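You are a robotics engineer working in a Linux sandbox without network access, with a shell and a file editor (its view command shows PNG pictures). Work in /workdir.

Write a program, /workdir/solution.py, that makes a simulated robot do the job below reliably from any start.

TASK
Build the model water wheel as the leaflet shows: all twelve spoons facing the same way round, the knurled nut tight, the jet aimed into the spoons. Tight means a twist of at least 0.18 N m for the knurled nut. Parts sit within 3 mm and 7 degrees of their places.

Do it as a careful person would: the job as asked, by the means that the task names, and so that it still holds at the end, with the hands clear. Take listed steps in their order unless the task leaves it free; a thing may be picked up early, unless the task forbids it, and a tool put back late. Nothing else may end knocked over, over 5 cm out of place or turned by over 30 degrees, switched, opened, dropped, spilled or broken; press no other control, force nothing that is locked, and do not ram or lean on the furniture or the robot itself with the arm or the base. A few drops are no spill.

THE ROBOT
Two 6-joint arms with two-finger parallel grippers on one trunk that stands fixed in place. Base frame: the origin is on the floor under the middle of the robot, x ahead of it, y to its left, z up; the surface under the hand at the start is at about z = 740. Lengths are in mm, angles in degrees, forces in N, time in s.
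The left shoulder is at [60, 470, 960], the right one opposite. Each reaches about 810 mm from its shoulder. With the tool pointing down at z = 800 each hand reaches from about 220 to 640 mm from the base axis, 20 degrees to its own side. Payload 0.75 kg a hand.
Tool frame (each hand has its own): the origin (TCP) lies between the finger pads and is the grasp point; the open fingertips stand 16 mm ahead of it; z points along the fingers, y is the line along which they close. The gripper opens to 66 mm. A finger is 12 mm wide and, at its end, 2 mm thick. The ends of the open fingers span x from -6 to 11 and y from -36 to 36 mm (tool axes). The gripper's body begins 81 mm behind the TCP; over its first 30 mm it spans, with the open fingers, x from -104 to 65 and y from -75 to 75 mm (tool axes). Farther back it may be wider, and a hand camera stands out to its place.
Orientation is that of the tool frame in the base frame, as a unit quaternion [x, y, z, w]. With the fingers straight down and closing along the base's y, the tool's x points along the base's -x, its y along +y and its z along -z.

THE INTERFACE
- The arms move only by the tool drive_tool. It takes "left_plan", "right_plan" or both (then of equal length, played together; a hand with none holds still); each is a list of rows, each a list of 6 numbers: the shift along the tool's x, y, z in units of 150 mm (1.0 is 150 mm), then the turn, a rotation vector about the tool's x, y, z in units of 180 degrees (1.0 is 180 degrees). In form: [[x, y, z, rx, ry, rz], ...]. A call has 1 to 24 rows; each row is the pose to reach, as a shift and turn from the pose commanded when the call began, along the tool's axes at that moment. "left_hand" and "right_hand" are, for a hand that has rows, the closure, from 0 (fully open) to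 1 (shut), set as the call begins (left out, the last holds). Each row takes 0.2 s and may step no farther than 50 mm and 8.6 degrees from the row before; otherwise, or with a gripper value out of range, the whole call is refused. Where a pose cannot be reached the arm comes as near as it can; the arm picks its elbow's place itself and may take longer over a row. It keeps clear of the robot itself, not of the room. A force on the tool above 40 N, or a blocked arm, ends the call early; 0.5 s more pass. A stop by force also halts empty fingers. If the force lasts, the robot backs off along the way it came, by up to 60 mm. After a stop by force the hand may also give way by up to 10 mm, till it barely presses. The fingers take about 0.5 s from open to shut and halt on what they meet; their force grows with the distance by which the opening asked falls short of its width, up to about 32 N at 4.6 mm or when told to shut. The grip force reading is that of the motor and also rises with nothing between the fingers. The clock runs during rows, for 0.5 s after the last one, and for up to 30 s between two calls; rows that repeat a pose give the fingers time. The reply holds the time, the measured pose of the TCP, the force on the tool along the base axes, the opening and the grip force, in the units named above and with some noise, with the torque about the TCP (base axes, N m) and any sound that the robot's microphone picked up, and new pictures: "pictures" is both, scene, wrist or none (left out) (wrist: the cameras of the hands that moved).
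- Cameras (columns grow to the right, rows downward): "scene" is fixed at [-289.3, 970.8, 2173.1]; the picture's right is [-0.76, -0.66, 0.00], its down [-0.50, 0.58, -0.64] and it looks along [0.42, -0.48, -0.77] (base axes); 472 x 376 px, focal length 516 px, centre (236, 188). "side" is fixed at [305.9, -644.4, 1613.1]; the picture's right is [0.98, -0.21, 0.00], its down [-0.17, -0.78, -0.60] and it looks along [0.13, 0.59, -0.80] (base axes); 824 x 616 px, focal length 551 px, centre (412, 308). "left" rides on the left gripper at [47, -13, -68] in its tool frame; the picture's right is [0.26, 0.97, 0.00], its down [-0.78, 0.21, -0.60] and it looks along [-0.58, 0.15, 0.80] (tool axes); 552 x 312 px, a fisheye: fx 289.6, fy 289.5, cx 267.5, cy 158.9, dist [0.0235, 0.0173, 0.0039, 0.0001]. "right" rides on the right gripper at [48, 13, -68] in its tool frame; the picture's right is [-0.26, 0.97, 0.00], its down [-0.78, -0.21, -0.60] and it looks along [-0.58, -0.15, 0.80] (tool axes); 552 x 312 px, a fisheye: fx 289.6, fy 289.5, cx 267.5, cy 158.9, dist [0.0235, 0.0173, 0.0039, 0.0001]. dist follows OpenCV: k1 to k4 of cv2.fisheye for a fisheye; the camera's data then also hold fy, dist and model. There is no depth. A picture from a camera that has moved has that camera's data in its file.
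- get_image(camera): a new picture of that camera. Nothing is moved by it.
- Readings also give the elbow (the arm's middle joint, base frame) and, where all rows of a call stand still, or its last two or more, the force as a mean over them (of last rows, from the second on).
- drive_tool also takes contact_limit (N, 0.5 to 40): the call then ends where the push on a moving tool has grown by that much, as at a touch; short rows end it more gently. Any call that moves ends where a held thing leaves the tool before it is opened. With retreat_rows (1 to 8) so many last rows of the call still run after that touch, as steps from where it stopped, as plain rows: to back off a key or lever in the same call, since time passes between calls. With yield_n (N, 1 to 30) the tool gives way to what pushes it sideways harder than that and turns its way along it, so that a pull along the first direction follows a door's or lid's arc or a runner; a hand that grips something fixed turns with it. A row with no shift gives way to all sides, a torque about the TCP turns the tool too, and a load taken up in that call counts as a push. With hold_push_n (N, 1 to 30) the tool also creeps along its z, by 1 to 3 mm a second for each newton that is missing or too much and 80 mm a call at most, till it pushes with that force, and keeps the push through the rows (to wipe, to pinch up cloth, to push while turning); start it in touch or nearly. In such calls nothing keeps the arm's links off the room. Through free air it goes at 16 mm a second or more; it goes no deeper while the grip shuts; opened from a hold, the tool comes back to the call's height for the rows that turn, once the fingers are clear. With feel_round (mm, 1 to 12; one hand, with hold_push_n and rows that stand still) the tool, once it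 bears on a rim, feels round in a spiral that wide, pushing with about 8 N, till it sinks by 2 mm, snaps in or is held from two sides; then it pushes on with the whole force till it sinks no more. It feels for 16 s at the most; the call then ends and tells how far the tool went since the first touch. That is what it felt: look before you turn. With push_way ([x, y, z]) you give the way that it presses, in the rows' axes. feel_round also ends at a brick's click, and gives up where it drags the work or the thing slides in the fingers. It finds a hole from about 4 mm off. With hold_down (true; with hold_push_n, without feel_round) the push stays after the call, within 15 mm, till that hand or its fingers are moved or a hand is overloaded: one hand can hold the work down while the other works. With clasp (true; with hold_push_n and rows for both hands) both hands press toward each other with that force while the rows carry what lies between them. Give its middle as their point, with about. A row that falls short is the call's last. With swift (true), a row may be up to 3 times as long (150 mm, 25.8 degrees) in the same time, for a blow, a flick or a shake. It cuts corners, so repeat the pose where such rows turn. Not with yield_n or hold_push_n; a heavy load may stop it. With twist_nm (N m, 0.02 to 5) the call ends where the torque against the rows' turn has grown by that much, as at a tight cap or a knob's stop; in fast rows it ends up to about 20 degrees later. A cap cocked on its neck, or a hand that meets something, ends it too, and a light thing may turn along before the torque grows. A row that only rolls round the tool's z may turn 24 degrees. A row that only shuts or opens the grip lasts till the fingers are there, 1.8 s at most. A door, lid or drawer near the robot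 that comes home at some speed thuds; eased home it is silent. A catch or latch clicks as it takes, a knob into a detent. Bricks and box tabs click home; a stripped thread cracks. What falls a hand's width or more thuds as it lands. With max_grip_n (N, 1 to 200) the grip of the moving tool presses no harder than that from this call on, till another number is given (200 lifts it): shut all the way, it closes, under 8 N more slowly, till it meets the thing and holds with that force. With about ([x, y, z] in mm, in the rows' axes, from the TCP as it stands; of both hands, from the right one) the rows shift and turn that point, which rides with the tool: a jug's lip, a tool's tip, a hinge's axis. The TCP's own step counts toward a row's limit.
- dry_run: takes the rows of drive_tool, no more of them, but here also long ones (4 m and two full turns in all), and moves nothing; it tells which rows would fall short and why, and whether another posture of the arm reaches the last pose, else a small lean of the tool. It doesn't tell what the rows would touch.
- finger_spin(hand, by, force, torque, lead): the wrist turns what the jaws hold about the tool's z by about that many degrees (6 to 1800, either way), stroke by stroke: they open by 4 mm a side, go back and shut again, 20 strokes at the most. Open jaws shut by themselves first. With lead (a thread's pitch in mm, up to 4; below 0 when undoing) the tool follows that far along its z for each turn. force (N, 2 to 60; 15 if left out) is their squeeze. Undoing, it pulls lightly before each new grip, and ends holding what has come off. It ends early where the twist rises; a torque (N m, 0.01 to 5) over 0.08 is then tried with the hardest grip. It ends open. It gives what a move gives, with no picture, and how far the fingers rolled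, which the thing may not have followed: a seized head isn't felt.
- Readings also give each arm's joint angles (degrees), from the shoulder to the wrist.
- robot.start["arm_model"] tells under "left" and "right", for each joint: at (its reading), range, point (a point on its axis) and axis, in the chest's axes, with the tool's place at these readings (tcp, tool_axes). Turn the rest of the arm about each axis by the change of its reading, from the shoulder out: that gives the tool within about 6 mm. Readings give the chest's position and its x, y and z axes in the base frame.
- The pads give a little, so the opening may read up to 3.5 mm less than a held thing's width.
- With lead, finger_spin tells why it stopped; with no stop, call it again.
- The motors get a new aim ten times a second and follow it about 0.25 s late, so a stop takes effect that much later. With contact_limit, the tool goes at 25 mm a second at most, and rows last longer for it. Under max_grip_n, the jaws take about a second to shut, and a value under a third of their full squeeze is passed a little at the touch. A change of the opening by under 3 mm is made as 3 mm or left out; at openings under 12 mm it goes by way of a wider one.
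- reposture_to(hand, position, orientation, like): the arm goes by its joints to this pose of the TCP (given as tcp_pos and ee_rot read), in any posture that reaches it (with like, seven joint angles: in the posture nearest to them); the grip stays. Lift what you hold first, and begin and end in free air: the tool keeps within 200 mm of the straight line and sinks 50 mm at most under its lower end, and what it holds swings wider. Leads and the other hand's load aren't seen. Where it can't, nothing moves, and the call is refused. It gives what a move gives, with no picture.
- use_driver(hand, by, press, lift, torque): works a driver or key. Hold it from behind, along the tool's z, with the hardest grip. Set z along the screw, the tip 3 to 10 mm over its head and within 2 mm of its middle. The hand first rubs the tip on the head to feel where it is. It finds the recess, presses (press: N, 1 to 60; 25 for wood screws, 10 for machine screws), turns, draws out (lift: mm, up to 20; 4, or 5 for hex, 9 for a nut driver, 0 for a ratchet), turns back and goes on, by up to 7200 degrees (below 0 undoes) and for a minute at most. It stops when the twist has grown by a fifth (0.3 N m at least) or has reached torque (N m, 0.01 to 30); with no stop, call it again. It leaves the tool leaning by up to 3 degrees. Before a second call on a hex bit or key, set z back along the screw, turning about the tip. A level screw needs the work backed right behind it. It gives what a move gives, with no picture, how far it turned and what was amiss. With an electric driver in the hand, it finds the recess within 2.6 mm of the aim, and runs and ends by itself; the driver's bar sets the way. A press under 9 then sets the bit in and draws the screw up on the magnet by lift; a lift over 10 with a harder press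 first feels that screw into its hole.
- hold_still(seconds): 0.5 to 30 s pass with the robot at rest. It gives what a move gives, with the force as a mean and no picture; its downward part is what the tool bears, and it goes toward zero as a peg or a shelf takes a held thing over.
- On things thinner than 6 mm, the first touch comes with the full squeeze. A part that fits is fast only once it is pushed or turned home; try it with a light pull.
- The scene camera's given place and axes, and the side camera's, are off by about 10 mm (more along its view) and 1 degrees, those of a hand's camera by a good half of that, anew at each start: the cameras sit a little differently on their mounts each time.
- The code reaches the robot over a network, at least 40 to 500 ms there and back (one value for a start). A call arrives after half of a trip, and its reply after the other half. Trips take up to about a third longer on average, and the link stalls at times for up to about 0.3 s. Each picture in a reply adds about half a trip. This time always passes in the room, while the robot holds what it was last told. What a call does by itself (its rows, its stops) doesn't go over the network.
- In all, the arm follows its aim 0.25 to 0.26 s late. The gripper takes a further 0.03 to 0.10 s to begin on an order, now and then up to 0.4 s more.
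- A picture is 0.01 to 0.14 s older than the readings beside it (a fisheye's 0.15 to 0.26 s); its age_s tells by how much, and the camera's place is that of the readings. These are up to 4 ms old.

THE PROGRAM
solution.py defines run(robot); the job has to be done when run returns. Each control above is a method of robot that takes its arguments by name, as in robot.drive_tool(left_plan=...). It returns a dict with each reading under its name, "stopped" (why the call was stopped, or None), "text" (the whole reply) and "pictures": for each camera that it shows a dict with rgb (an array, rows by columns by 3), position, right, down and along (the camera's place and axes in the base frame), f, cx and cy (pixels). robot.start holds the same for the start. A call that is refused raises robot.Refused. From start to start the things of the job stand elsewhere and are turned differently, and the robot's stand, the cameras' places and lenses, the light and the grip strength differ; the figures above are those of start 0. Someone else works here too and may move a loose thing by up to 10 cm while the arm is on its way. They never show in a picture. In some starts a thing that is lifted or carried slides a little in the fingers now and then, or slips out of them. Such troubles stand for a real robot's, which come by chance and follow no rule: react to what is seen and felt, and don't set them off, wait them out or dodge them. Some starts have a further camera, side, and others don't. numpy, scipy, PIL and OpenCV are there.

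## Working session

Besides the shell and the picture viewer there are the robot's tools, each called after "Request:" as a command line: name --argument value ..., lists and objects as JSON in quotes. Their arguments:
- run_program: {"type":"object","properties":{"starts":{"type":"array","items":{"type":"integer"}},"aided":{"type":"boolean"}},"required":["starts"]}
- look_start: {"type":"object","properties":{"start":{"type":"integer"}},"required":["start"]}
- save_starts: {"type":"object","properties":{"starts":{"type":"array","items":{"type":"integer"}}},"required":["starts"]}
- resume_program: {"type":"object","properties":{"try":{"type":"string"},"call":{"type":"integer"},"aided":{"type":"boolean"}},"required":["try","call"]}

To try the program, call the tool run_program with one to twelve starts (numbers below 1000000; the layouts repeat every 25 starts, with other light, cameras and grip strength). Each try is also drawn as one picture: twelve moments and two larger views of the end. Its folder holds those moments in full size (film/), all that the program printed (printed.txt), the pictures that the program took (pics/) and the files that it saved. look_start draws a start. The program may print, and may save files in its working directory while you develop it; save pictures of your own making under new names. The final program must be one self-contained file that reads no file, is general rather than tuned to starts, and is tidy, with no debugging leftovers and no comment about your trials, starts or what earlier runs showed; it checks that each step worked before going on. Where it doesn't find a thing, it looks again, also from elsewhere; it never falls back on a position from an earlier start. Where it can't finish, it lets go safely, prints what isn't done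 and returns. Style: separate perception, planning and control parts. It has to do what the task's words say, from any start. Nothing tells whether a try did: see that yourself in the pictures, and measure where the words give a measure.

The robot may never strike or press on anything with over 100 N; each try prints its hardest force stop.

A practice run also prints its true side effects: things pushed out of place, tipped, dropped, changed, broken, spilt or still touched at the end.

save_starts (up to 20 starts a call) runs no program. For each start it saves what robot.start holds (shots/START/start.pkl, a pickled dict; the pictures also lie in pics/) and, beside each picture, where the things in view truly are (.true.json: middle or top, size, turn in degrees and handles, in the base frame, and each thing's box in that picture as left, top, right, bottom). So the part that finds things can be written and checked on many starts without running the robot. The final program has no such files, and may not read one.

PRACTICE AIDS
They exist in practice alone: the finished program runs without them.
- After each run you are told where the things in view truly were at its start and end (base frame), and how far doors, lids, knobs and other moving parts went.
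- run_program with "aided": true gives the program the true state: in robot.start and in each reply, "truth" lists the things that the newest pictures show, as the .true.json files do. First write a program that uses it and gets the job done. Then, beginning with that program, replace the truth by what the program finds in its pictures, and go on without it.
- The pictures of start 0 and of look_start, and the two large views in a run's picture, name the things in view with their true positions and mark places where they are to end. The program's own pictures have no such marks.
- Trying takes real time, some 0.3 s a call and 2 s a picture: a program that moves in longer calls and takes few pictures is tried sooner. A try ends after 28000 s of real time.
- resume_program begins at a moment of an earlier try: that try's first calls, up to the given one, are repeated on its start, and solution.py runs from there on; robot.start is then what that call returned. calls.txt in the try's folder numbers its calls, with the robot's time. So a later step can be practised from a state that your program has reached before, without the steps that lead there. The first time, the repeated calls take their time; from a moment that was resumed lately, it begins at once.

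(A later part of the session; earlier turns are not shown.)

```bash
cd /workdir; wc -l src/*.py; grep "nut gap" runs/035_*/log.txt | head -60
```

```text
   141 src/10_base.py
   243 src/20_shapes.py
    92 src/30_kit.py
   108 src/35_robot.py
   148 src/38_scene.py
   238 src/40_view.py
   281 src/50_find.py
   151 src/55_calibrate.py
   162 src/58_check.py
    99 src/60_space.py
   106 src/62_grips.py
   355 src/64_plan.py
   160 src/70_arm.py
   304 src/75_crew.py
   338 src/80_job.py
  2926 total
runs/035_start112/log.txt:583   nut gap 8.24 twists 4 5 4 -3 1 1 0 -5 7 -4 4 5
runs/035_start112/log.txt:593   nut gap 7.58 twists 0 4 3 -2 4 -7 4 7 -2 8 -5 3
runs/035_start112/log.txt:603   nut gap 6.80 twists -5 -6 2 -5 2 1 -1 2 3 -6 -4 -3
runs/035_start112/log.txt:613   nut gap 6.21 twists -1 6 -3 -8 1 6 -1 0 3 -8 -0 -3
runs/035_start112/log.txt:623   nut gap 5.45 twists 8 -2 2 -6 3 1 -0 9 7 2 2 -1
runs/035_start112/log.txt:633   nut gap 4.90 twists 4 -2 -7 -5 -4 2 2 -5 -2 1 1 3
runs/035_start112/log.txt:643   nut gap 4.16 twists 5 -7 -1 -4 -1 -4 3 -2 -1 0 3 -1
runs/035_start112/log.txt:653   nut gap 3.48 twists 3 -4 0 -5 -0 2 2 -0 2 -2 -3 -7
runs/035_start112/log.txt:663   nut gap 2.89 twists -3 -0 -6 -0 -6 1 -3 -1 -0 -11 -6 -0
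runs/035_start112/log.txt:673   nut gap 2.24 twists 4 0 6 -4 -4 10 3 -10 3 1 -0 -3
runs/035_start112/log.txt:683   nut gap 1.48 twists -2 -2 4 0 -3 -2 1 -4 1 -7 2 0
runs/035_start112/log.txt:693   nut gap 0.69 twists 3 -8 1 2 2 2 4 -7 1 -2 -2 -6
runs/035_start112/log.txt:703   nut gap 0.29 twists 4 -3 5 -2 9 -14 4 -3 34 -23 33 -2
runs/035_start112/log.txt:713   nut gap 0.04 twists 20 -16 -6 12 29 -19 1 3 4 -13 20 -24
runs/035_start112/log.txt:717   nut gap 0.70 twists 38 -49
runs/035_start113/log.txt:759   nut gap 7.92 twists -2 -5 -5 -4 7 2 -8 14 -7 17
runs/035_start113/log.txt:767   nut gap 7.70 twists 6 -1 3 3 5 -6 8 -2 7 3
runs/035_start113/log.txt:775   nut gap 6.95 twists 4 1 1 2 -9 -8 -1 -5 5 6
runs/035_start113/log.txt:783   nut gap 6.35 twists 2 3 -1 -2 -0 -10 2 1 14 -5
runs/035_start113/log.txt:791   nut gap 5.91 twists 2 4 3 -3 -5 -8 5 5 -1 4
runs/035_start113/log.txt:799   nut gap 5.33 twists -1 4 4 -5 -7 -3 11 -1 -8 7
runs/035_start113/log.txt:807   nut gap 4.75 twists 6 0 1 -1 2 -10 8 -0 -10 -6
runs/035_start113/log.txt:815   nut gap 4.21 twists 1 1 -2 5 9 -3 -4 -6 -11 9
runs/035_start113/log.txt:823   nut gap 3.78 twists -1 -1 3 1 9 -2 -6 -6 12 -2
runs/035_start113/log.txt:831   nut gap 3.26 twists -6 4 3 -1 -2 7 -1 -3 -2 -1
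runs/035_start113/log.txt:839   nut gap 2.67 twists 2 2 -3 -9 5 1 12 -5 2 0
runs/035_start113/log.txt:847   nut gap 2.18 twists 4 -7 3 -0 4 -9 -10 7 -10 7
runs/035_start113/log.txt:855   nut gap 1.70 twists 2 1 -0 3 6 -10 5 -4 -4 -3
runs/035_start113/log.txt:863   nut gap 1.14 twists 6 -6 4 -6 -0 1 -1 5 -13 -6
runs/035_start113/log.txt:871   nut gap 0.50 twists 8 7 2 0 -0 1 6 -5 -9 2
runs/035_start113/log.txt:879   nut gap 0.21 twists 5 -8 2 6 8 -6 7 5 -9 4
runs/035_start113/log.txt:887   nut gap 0.13 twists 26 -18 7 -8 0 12 21 -23 14 -13
runs/035_start113/log.txt:895   nut gap 0.19 twists 5 1 -1 12 -1 10 17 -16 3 -2
runs/035_start113/log.txt:900   nut gap 0.57 twists -0 6 36 -35
runs/035_start114/log.txt:637   nut gap 7.89 twists -6 7 -9 6 4 8 1 -6 9 -1 6 -2
runs/035_start114/log.txt:647   nut gap 7.54 twists 1 -1 -4 -5 3 8 1 -3 -4 -10 1 -7
runs/035_start114/log.txt:657   nut gap 6.98 twists -10 -8 9 -4 1 5 2 -4 -8 -7 1 -8
runs/035_start114/log.txt:667   nut gap 6.29 twists -13 7 -12 -3 -7 -3 5 -3 -10 -7 -10 -8
runs/035_start114/log.txt:677   nut gap 5.79 twists -0 -2 11 6 1 -4 5 4 -8 3 -2 -2
runs/035_start114/log.txt:687   nut gap 5.19 twists 12 -6 -6 -1 -4 -2 -6 4 3 -0 -1 -1
runs/035_start114/log.txt:697   nut gap 4.86 twists 5 4 5 -2 4 -4 -2 -4 10 -4 5 -3
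runs/035_start114/log.txt:707   nut gap 4.04 twists 8 -2 -7 -1 -0 -4 -3 -10 -1 3 -8 2
runs/035_start114/log.txt:717   nut gap 3.28 twists 3 9 13 -7 -1 -0 3 -11 2 -2 2 -3
runs/035_start114/log.txt:727   nut gap 2.79 twists 6 -3 9 -2 -3 5 -5 -4 -7 2 4 6
runs/035_start114/log.txt:737   nut gap 2.10 twists -10 6 -8 11 -3 5 5 13 9 -5 5 11
runs/035_start114/log.txt:747   nut gap 1.47 twists -3 5 6 9 -4 6 -1 20 -4 16 -3 -5
runs/035_start114/log.txt:757   nut gap 0.92 twists 1 -3 -6 -4 12 -4 15 -10 -1 14 26 -42
runs/035_start114/log.txt:762   nut gap 0.92 twists 25 -19 25 -30
runs/035_start115/log.txt:614   nut gap 8.12 twists -4 -9 6 -14 -3 1 -0 -14 10 -2 -4 1
runs/035_start115/log.txt:624   nut gap 7.55 twists -1 -5 13 1 4 -10 2 -6 7 1 11 3
runs/035_start115/log.txt:634   nut gap 6.87 twists 8 -5 -10 -1 -2 -1 0 -4 7 7 -3 -6
runs/035_start115/log.txt:644   nut gap 6.29 twists -8 -4 5 -6 3 0 5 -8 -1 -7 2 -4
runs/035_start115/log.txt:654   nut gap 5.79 twists -11 8 11 -1 -4 4 5 4 8 -10 4 -2
runs/035_start115/log.txt:664   nut gap 5.12 twists 13 -5 -6 6 -0 3 5 -8 9 -12 -2 1
runs/035_start115/log.txt:674   nut gap 4.52 twists 13 -0 2 3 -5 4 2 1 10 -10 1 -4
runs/035_start115/log.txt:684   nut gap 3.87 twists 8 0 -2 -7 -3 9 1 -6 -0 -6 6 -0
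runs/035_start115/log.txt:694   nut gap 3.19 twists -3 2 -6 2 -5 -5 4 3 2 5 0 1
runs/035_start115/log.txt:704   nut gap 2.60 twists -10 -0 -3 -1 10 -4 1 -6 10 -7 1 -8
runs/035_start115/log.txt:714   nut gap 1.97 twists 17 6 7 -2 -7 -7 3 -13 -5 -4 0 -3
runs/035_start115/log.txt:724   nut gap 1.43 twists -2 -6 -5 7 5 6 -2 5 -2 -14 1 6
```

```bash
cd /workdir; export OMP_NUM_THREADS=1 OPENBLAS_NUM_THREADS=1; cat dev/fin.py; python3 dev/fin.py 035 126,112,113,114,115,116
```

```text
"""fin.py run starts: the last hand-camera picture that shows the wheel, and the end's scene picture, per start -> v/a.png"""
import sys,glob,cv2,numpy as np
run=sys.argv[1]; tiles=[]
for s in sys.argv[2].split(','):
    d=f'/workdir/runs/{run}_start{s}'
    fs=sorted([f for f in glob.glob(d+'/pics/*.png') if 'left' in f or 'right' in f],key=lambda f:int(f.split('/')[-1].split('_')[0]))
    im=cv2.imread(fs[-1]); im=np.uint8(255*(im/255.)**0.8); cv2.putText(im,s,(5,20),0,0.7,(0,255,255),2); tiles.append(im)
while len(tiles)%3: tiles.append(0*tiles[0])
cv2.imwrite('/workdir/v/a.png',np.vstack([np.hstack(tiles[i:i+3]) for i in range(0,len(tiles),3)]))
```

View /workdir/v/a.png

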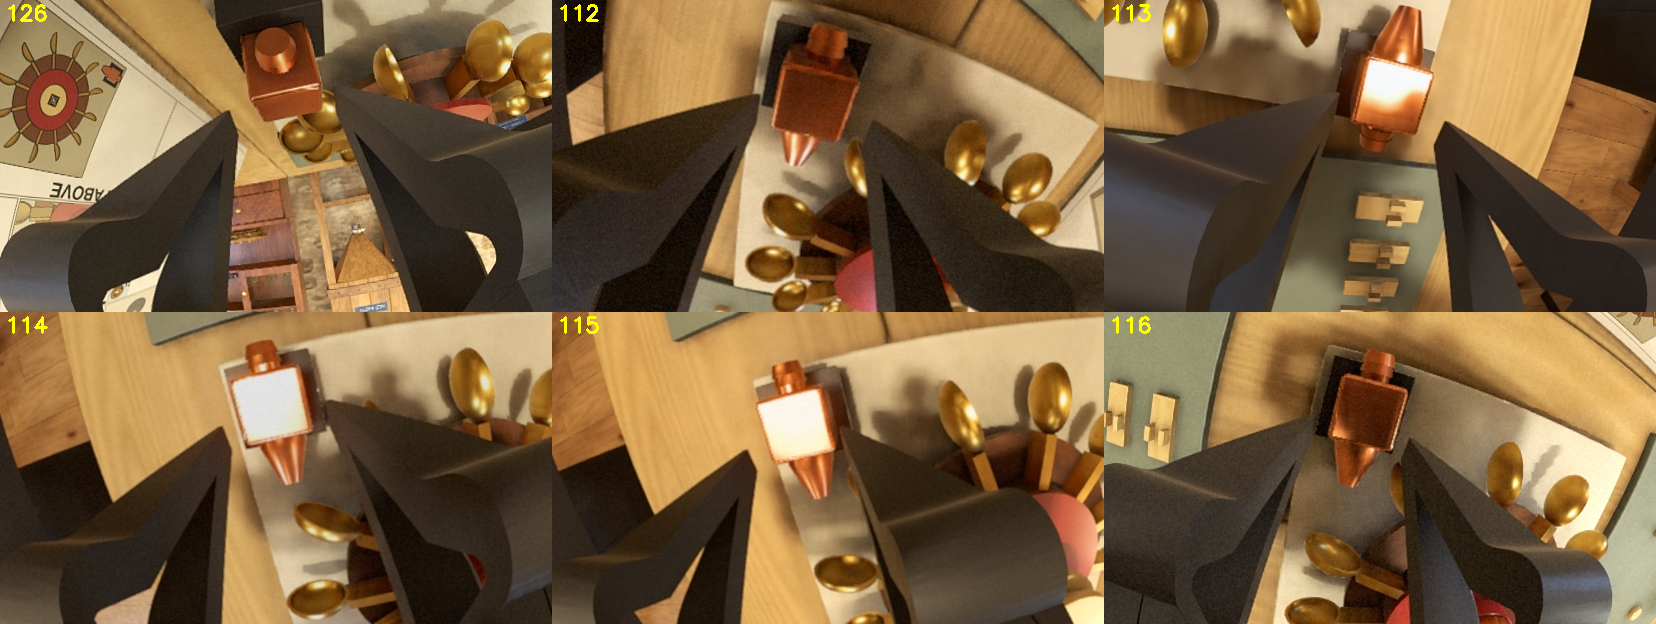

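```bash
cd /workdir; for s in 126 112 113 114 115 116 117 118 119 120 121 122; do echo == $s; grep "nut gap" runs/035_start$s/log.txt | tail -4; grep TROUBLE runs/035_start$s/log.txt | cut -c1-150; done
```

```text
== 126
884   nut gap 1.55 twists -2 8 -0 -1 -4 -4 2 0 2 -4
892   nut gap 1.02 twists 5 5 -5 7 3 -3 -2 -4 0 -4
900   nut gap 0.62 twists -7 -0 -9 4 3 -7 5 -16 44 -27
908   nut gap 0.71 twists 20 -7 18 -10 7 9 -9 -7 26 -29
59 TROUBLE the right arm was stopped: stopped in row 11 (right hand): the held thing left the tool; the commanded pose is now the measured one
69 TROUBLE the hands cannot get at the washer
75 TROUBLE the hands cannot get at the washer
== 112
693   nut gap 0.69 twists 3 -8 1 2 2 2 4 -7 1 -2 -2 -6
703   nut gap 0.29 twists 4 -3 5 -2 9 -14 4 -3 34 -23 33 -2
713   nut gap 0.04 twists 20 -16 -6 12 29 -19 1 3 4 -13 20 -24
717   nut gap 0.70 twists 38 -49
729 TROUBLE the pulley is not where it was
== 113
879   nut gap 0.21 twists 5 -8 2 6 8 -6 7 5 -9 4
887   nut gap 0.13 twists 26 -18 7 -8 0 12 21 -23 14 -13
895   nut gap 0.19 twists 5 1 -1 12 -1 10 17 -16 3 -2
900   nut gap 0.57 twists -0 6 36 -35
115 TROUBLE the left arm was stopped: stopped in row 9 (left hand): the held thing left the tool; the commanded pose is now the measured one
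145 TROUBLE the spoon is not where it was
196 TROUBLE the hub is not where it was
245 TROUBLE the spoon is not in its place
461 TROUBLE the left hand did not get hold
466 TROUBLE the spoon is not where it was
947 TROUBLE the right arm was stopped: stopped in row 3 (right hand): the held thing left the tool; the commanded pose is now the measured one
== 114
737   nut gap 2.10 twists -10 6 -8 11 -3 5 5 13 9 -5 5 11
747   nut gap 1.47 twists -3 5 6 9 -4 6 -1 20 -4 16 -3 -5
757   nut gap 0.92 twists 1 -3 -6 -4 12 -4 15 -10 -1 14 26 -42
762   nut gap 0.92 twists 25 -19 25 -30
253 TROUBLE the spoon is not where it was
437 TROUBLE the spoon is not where it was
495 TROUBLE the left arm was stopped: stopped in row 6 (left hand): the held thing left the tool; the commanded pose is now the measured one
579 TROUBLE the right arm was stopped: stopped in row 5 (right hand): the held thing left the tool; the commanded pose is now the measured one
== 115
714   nut gap 1.97 twists 17 6 7 -2 -7 -7 3 -13 -5 -4 0 -3
724   nut gap 1.43 twists -2 -6 -5 7 5 6 -2 5 -2 -14 1 6
734   nut gap 1.16 twists 13 -6 9 2 23 -24 18 -3 -2 8 29 -9
739   nut gap 1.08 twists 29 -31 32 -36
324 TROUBLE the spoon has slid in the hand
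== 116
877   nut gap 0.73 twists -4 5 11 3 7 2 1 10 -0 -3 3 -7
916   nut gap 0.71 twists 29 -18 20 -11 33 19 13 30 12 25 11 -0 -4 16 8 8
926   nut gap 1.32 twists 22 -22 15 -22 3 -2 7 -5 0 6 28 -29
930   nut gap 1.08 twists 20 -24
395 TROUBLE the spoon has slid in the hand
406 TROUBLE the right arm cannot reach that
419 TROUBLE the right arm cannot reach that
432 TROUBLE the right arm cannot reach that
445 TROUBLE the right arm cannot reach that
562 TROUBLE the spoon is not where it was
881 TROUBLE the right arm was stopped: stopped in row 7 (right hand): the held thing left the tool; the commanded pose is now the measured one
== 117
764   nut gap 1.93 twists 3 7 2 1 -1 0 5 4 5 1 5 -10
774   nut gap 1.27 twists 5 -2 2 -14 -5 2 -9 -2 -7 -1 -4 -5
784   nut gap 0.72 twists -5 -1 -0 3 2 0 5 9 7 -2 -11 5
793   nut gap 1.20 twists 21 -13 2 4 -3 5 31 -15 6 9 46 -31
360 TROUBLE the spoon is not where it was
== 118
790   nut gap 1.61 twists 8 6 -7 9 -6 0 -13 -6 -0 4
798   nut gap 1.12 twists 14 -3 -6 8 5 -14 -11 -9 -3 -6
806   nut gap 0.37 twists 4 1 37 -16 0 7 19 -15 26 -23
811   nut gap 0.60 twists 13 5 27 -35
== 119
844   nut gap 2.11 twists -6 7 -7 9 -3 4 4 6 -3 3 -5 -2
854   nut gap 1.22 twists 13 -4 7 -1 1 5 2 -5 -15 -10 13 5
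864   nut gap 0.80 twists 6 1 8 -11 4 1 9 1 10 -2 3 2
873   nut gap 0.07 twists 14 -13 12 -4 33 -24 7 -1 16 -23 26 -35
162 TROUBLE the spoon has slid in the hand
180 TROUBLE the right hand did not get hold
193 TROUBLE the spoon has slid in the hand
== 120
746   nut gap 1.42 twists 15 0 -1 -11 4 -3 8 -5 -0 -4 15 -3
756   nut gap 0.70 twists -3 -6 5 5 -7 10 -8 -2 11 -6 3 -5
766   nut gap 0.38 twists 10 -3 -2 -4 22 -17 10 -8 3 9 43 -26
770   nut gap 0.33 twists 36 -22
526 TROUBLE the left arm was stopped: stopped in row 8 (left hand): the held thing left the tool; the commanded pose is now the measured one
== 121
869   nut gap 1.32 twists 1 3 -3 5 1 -5 4 -17 6 -4 5 -0
879   nut gap 0.91 twists 3 -4 -2 -2 1 3 14 -10 6 -2 -7 16
889   nut gap -0.67 twists 13 -8 23 -24 25 -36 -6 3 17 -21 -4 5
893   nut gap 1.10 twists 26 -17
931 TROUBLE the right arm was stopped: stopped in row 11 (right hand): the held thing left the tool; the commanded pose is now the measured one
== 122
817   nut gap 2.29 twists 3 2 -1 4 -2 -4 1 2 3 7 2 1
827   nut gap 1.90 twists 8 -5 -2 2 1 -1 3 -4 -1 13 1 3
837   nut gap 1.27 twists 2 -11 4 9 8 -7 13 -9 -10 14 28 -28
842   nut gap 1.19 twists 19 -14 34 -38
492 TROUBLE the spoon is not where it was
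880 TROUBLE the nozzle has slid in the hand
885 TROUBLE the stand is not where it was
901 TROUBLE the stand is not where it was
```

```bash
cd /workdir; export OMP_NUM_THREADS=1 OPENBLAS_NUM_THREADS=1; python3 dev/fin.py 035 117,118,119,120,121,122; cat src/80_job.py
```

```text
# ----------------------------------------------------------------------------------------------------------------
# The job
# ----------------------------------------------------------------------------------------------------------------

ATTEMPTS = 14
SURVEYS = ((250, 0), (215, 30), (235, -30), (195, 0))
TIGHT_TWIST, MOST_TURNS = 0.2, 7
RECKONING_ERRORS = (ArithmeticError, LookupError, ValueError, cv2.error)


class Job:
    """The steps of the leaflet. Each is checked, and tried again if it did not work."""

    def __init__(self, robot):
        self.crew = Crew(robot)
        self.arms, self.scene, self.planner = self.crew.arms, self.crew.scene, self.crew.planner
        self.missing, self.twists, self.stand_home, self.surveys = {}, [], None, 0

    def steps(self):
        def fitting(shape):
            return f'fit the {shape.name}', partial(self.fit, shape, 1)

        spoons = [(f'fit spoon {count}', partial(self.fit, SPOON, count)) for count in range(1, SLOTS + 1)]
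        return [('find the parts', self.find_parts), ('set the stand within reach', self.set_stand), fitting(WASHER),
                fitting(HUB), *spoons, ('check the spoons', self.check_spoons), fitting(COVER), fitting(NUT),
                ('tighten the nut', self.tighten), fitting(PULLEY), fitting(NOZZLE),
                ('take the hands away', self.clear_hands)]

    def persist(self, name, step):
        """Returns whether the step was done in the end."""
        trouble = None
        for attempt in range(ATTEMPTS):
            try:
                if trouble:
                    self.recover(trouble, afresh=attempt % 5 == 0)
                step()
                return True
            except (Trouble, *RECKONING_ERRORS) as error:
                print(f'{name}: {error}')
                trouble = error
        return False

    def recover(self, trouble, afresh):
        """Frees the hands, and brings the scene up to date after some trouble. Afresh, a load is put down."""
        for arm in self.arms.values():
            if arm.load is not None and arm.gap < EMPTY_GAP:
                self.missing[arm.load.shape] = np.r_[arm.held()[0].centre[:2], TABLE + 20]
                arm.load = arm.grip = None
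        for arm in self.arms.values():
            self.crew.withdraw(arm)
        if isinstance(trouble, Astray):
            if trouble.thing.base is None and trouble.thing.shape is not STAND:
                self.missing[trouble.thing.shape] = trouble.thing.centre
                self.scene.things[:] = self.scene.without(trouble.thing)
            else:
                self.find_stand()
        for arm in self.arms.values():
            if arm.load is not None and (afresh or arm.load.merit < POOR_MERIT):
                self.crew.put_down(arm)

    def free_arm(self, point):
        """The empty hand that is nearest to a point, with the other out of its way."""
        arm = min((arm for arm in self.arms.values() if arm.load is None),
                  key=lambda arm: np.linalg.norm(point - SHOULDERS[arm.side]))
        self.crew.park(arm.mate)
        return arm

    def survey(self):
        """Views of the whole table; each time from other places."""
        for arm in self.arms.values():
            if arm.gap < FULL_GAP - 3:
                arm.set_gap(FULL_GAP)
        height, aside = SURVEYS[self.surveys % len(SURVEYS)]
        self.surveys += 1
        return [view for side in (RIGHT, LEFT) for view in self.crew.survey(self.arms[side], height, aside)]

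    def find_parts(self):
        views = self.survey()
        self.scene.furnish(*read_surveys(views))
        self.stand_home = self.scene.stand.place.copy()
        for shape in LOOKS:
            self.scene.things += find(views, shape, self.scene, SLOTS if shape is SPOON else 1)

    def set_stand(self):
        """Draws the stand a little nearer, if the hands could hardly get at its socket where it is."""
        stand = self.scene.stand
        if self.planner.stand_shift(stand, self.stand_home) is not None:
            arm = self.free_arm(stand.place)
            self.look_at_base(arm, WASHER)
            move = self.planner.stand_shift(stand, self.stand_home)
            if move is not None:
                self.crew.draw_stand(arm, stand, move)
                self.look_at_base(arm, WASHER)

    def find_stand(self):
        stand = self.scene.stand
        point = stand.place + 60 * UP
        views = self.crew.inspect(self.free_arm(point), point, 4, 240)
        self.scene.move(stand, find_landmark(views, STAND, stand.place[:2] + [[-260], [260]]).pose)
        self.stand_home = stand.place.copy()

    def search(self, shape, views, bounds=None):
        """Adds a part of a shape to the scene, if the views show one on the table or on the stand."""
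        for raised in (0, 25, 50):
            found = find(views, shape, self.scene, 1, bounds, raised)
            self.scene.things += found
            if found:
                return True
        return False

    def search_near(self, shape, point):
        arm, views = self.free_arm(point), []
        for height, reach in ((180, 140), (270, 240)):
            views += self.crew.inspect(arm, point, 3, height)
            if self.search(shape, views, point[:2] + [[-reach], [reach]]):
                return

    def base_for(self, shape):
        return self.scene.all(seat_of(shape).base)[0]

    def places_for(self, shape):
        return self.base_for(shape).pose @ seat_of(shape).poses

    def free_places(self, shape, part=None):
        """For each place of a shape's seat, whether it is free, or will be once a part has been taken."""
        return np.array([all(thing is part for thing in self.scene.at_place(shape, pose))
                         for pose in self.places_for(shape)])

    def choose(self, shape, drags=3):
        """A loose part of a shape, and its way. It is looked for where it went missing, or else everywhere.

        If there is little room for the fingers round it, it is drawn clear first, so many times at the most.
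        """
        if shape in self.missing:
            self.search_near(shape, self.missing.pop(shape))
        if not self.scene.loose(shape) and not self.search(shape, self.survey()):
            raise Trouble(f'no {shape.name} is to be seen')
        for part in self.planner.in_turn(self.scene.loose(shape)):
            way = self.planner.way_from_table(part, self.places_for(shape))
            if drags and not (way and way.holds[0].askew is STRAIGHT) and self.draw_clear(part):
                return self.choose(shape, drags - 1)
            if way:
                return part, way
        part = self.scene.loose(shape)[0]
        self.look_at_base(self.free_arm(self.places_for(shape)[0, :3, 3]), shape)
        self.crew.check_part(part, self.crew.inspect(self.free_arm(part.centre), part.centre, 3))
        raise Trouble(f'the hands cannot get at the {shape.name}')

    def draw_clear(self, part):
        """Draws a loose part to where there is more room round it. Returns whether there was a way to try that."""
        drag = self.planner.drag(part)
        if drag is None:
            return False
        arm = self.arms[drag.side]
        self.crew.park(arm.mate)
        self.crew.check_part(part, self.crew.inspect(arm, part.centre, 2))
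        drag = self.planner.drag(part)
        if drag and drag.side == arm.side:
            self.crew.drag(arm, part, drag)
        return True

    def fetch(self, shape):
        """Takes up a part. Returns the views of its base that were taken for it."""
        part, way = self.choose(shape)
        base_views, last = [], way.holds[-1]
        if shape is not SPOON or not self.scene.seated(SPOON):
            base_views = self.look_at_base(self.arms[last.side], shape)
        if shape is SPOON and not self.scene.on_wheel(part):
            base_views = self.turn_wheel_to(last) or base_views

        def way_for(hand):
            places = self.places_for(shape)
            return (self.planner.way_from_table(part, places[self.free_places(shape, part)], [hand.side])
                    or self.scene.on_wheel(part) and self.planner.way_from_table(part, places, [hand.side]))

        first = self.arms[way.holds[0].side]
        for arm in (first, first.mate):
            if arm is first or way_for(arm):
                self.crew.park(arm.mate)
                views = self.crew.inspect(arm, part.centre, 2)
                self.crew.check_part(part, views)
                way = way_for(arm)
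                if way:
                    self.crew.take(arm, part, way.holds[0], views)
                    return base_views
        raise Trouble(f'the hands cannot get at the {shape.name}')

    def turn_wheel_to(self, hold):
        """Turns the wheel till a hold can get at a free slot. Returns the views taken after that, if it was turned."""
        views = []
        for _ in range(4):
            turn = self.planner.wheel_turn(hold, self.places_for(SPOON), self.free_places(SPOON))
            if not turn:
                break
            self.crew.turn_wheel(self.base_for(SPOON), turn * 360 // SLOTS)
            views = self.look_at_base(self.arms[hold.side], SPOON)
        return views

    def look_at_base(self, arm, shape):
        """Brings the place of a shape's seat up to date. Returns the views that were taken."""
        base, seat = self.base_for(shape), seat_of(shape)
        self.crew.park(arm.mate)
        views = self.crew.inspect(arm, apply(base.pose, seat.poses[:, :3, 3].mean(0) + seat.entry / 2 * UP), 2)
        self.crew.check_base(base, views)
        if shape is PULLEY:
            base.pose = refit_square(views, base, self.scene)
        return views

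    def carrier(self):
        return next((arm for arm in self.arms.values() if arm.load is not None), None)

    def fit(self, shape, count):
        """Sees to it that so many parts of a shape are in their places."""
        while len(self.scene.seated(shape)) < count:
            if self.carrier():
                self.crew.check_load(self.carrier(), self.carrier().look())
            base_views = self.look_at_base(self.carrier(), shape) if self.carrier() else self.fetch(shape)
            base, places = self.base_for(shape), seat_of(shape).poses[self.free_places(shape)]
            for _ in range(5):
                arm = self.carrier()
                grip = arm.grip._replace(pose=inverse(arm.load.pose))
                way = self.planner.way_from_hand(arm.side, shape, grip, base.pose @ places)
                if way is None:
                    self.crew.put_down(arm)
                    raise Trouble(f'the {shape.name} has to be taken anew')
                if len(way.holds) == 1:
                    break
                self.crew.pass_over(arm, way.holds[1])
            else:
                raise Trouble(f'the {shape.name} still lies wrongly in the hand')
            self.crew.park(arm.mate)
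            place = places[self.planner.nearest_goal(arm.side, arm.joints, shape, grip, base.pose @ places)]
            self.crew.seat(arm, base, place, [view for view in base_views if view.calibration is arm.calibration])
            self.check_seated(arm, shape, place, [self.crew.release(arm, arm.grip.gap, picture=True)])

    def check_seated(self, arm, shape, place, views):
        """Checks that a part is in a place on its base, from more sides if some views leave doubt."""
        base = self.base_for(shape)
        part = Thing(shape, base.pose @ place)
        self.scene.set_place(shape, part.pose, part)
        found, lead = refit_seated(views, shape, part.pose, self.scene)
        if lead < DOUBT:
            views = self.crew.inspect(arm, part.centre, 2)
            self.crew.check_base(base, views)
            self.scene.things.remove(part)
            found, lead = refit_seated(views, shape, base.pose @ place, self.scene)
        if lead < -DOUBT:
            self.scene.set_place(shape, base.pose @ place, found)
            self.crew.check_part(found, views)
            raise Trouble(f'the {shape.name} is not in its place')
        self.scene.set_place(shape, base.pose @ place, Thing(shape, base.pose @ place, base))

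    def check_spoons(self):
        """Looks the wheel over; spoons that are not in their slots are fitted again."""
        self.fit(SPOON, SLOTS)
        hub = self.base_for(SPOON)
        arm = self.free_arm(hub.centre)
        views = self.crew.inspect(arm, hub.centre, 4, 190)
        self.crew.check_base(hub, views)
        if len(self.scene.seated(SPOON)) < SLOTS:
            raise Trouble('a slot is empty')
        for slot in seat_of(SPOON).poses:
            self.check_seated(arm, SPOON, slot, views)

    def tighten(self):
        """One hand holds the wheel by a spoon, and the other turns the nut till both feel the twist."""
        hub, nut = self.base_for(NUT), self.scene.seated(NUT)[0]
        plan = self.planner.tightening(nut)
        if plan is None:
            raise Trouble('the hands cannot both get at the wheel')
        stroke, spoon, grip = plan
        arm = self.arms[stroke.side]
        self.look_at_base(arm.mate, NUT)
        arm.mate.set_gap(grip.gap)
        self.crew.move(arm.mate, backed(spoon.pose @ grip.pose))
        self.crew.reach(arm.mate, spoon.pose @ grip.pose)
        self.crew.shut(arm.mate, grip)
        self.crew.check_base(hub, self.crew.inspect(arm, nut.place, 2, 130))

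        def tools():
            return [shift(nut.place) @ rz(turn) @ stroke.grip.pose for turn in stroke.headings]

        arm.set_gap(stroke.grip.gap)
        self.crew.move(arm, backed(tools()[0]))
        self.crew.reach(arm, tools()[0])
        gaps, sweep = [], np.ptp(stroke.headings)
        for _ in range(MOST_TURNS * 360 // sweep):
            idle = sweep * sum(gap < 0.8 for gap in gaps)
            self.crew.shut(arm, stroke.grip, GENTLE_SQUEEZE + 3 * max(idle // 180 - 1, 0))
            tight = self.turn_nut(arm, tools(), nut.place)
            arm.set_gap(stroke.grip.gap)
            if tight:
                gaps.append(self.check_nut(nut, arm.go_straight(backed(arm.pose), pace=5, picture=True), 0))
                break
            gaps.append(self.check_nut(nut, arm.go_along(tools()[::-1], picture=True), PITCH * sweep / 360))
        self.crew.release(arm.mate, grip.gap)
        if not tight or min(gaps[-2:]) > 2:
            self.twists.clear()
            raise Trouble('the nut is not tight on the cover')

    def turn_nut(self, arm, tools, centre):
        """Makes one stroke, a little at a time, and notes the twists. It ends when the nut has clearly felt tight."""
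        for first in range(1, len(tools), 4):
            arm.go_along([shift(-0.7 * UP) @ tool for tool in tools[first:first + 4]], free=False)
            both = arm.twist_about(centre), -arm.mate.twist_about(centre)
            self.twists.append(min(np.mean(both), min(both) + 0.06))
            if sum(max(twist - TIGHT_TWIST, 0) for twist in self.twists) > 0.15:
                return True
        return False

    def check_nut(self, nut, view, sunk):
        """Sees where the nut is after it should have sunk by so much. Returns how far it is above the cover."""
        hub, lowest = nut.base, DRUM_TOP + COVER_TOP + NUT_HEIGHT / 2
        nut.pose = hub.pose @ shift(0, 0, max(apply(inverse(hub.pose), nut.place)[2] - sunk, lowest))
        laden, others = self.scene.laden(hub), self.scene.without(hub, *self.scene.borne_by(hub))
        self.scene.move_base(hub, align([view], laden, AXLE_SD, NARROW, others).pose)
        nut.pose = refit([view], nut, np.array([0.3, 0.3, 1.5, 0.3, 0.3, 0.3]), self.scene.things).pose
        return apply(inverse(hub.pose), nut.place)[2] - lowest

    def clear_hands(self):
        for arm in self.arms.values():
            self.crew.withdraw(arm)
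        for arm in self.arms.values():
            if arm.load is not None:
                self.crew.put_down(arm)
        for arm in self.arms.values():
            self.crew.park(arm)


def run(robot):
    job = Job(robot)
    steps = job.steps()
    for index, (name, step) in enumerate(steps):
        if not job.persist(name, step):
            print('Not done:', ', '.join(name for name, _ in steps[index:-1]))
            job.persist(*steps[-1])
            return
    print('The water wheel is built.')
```

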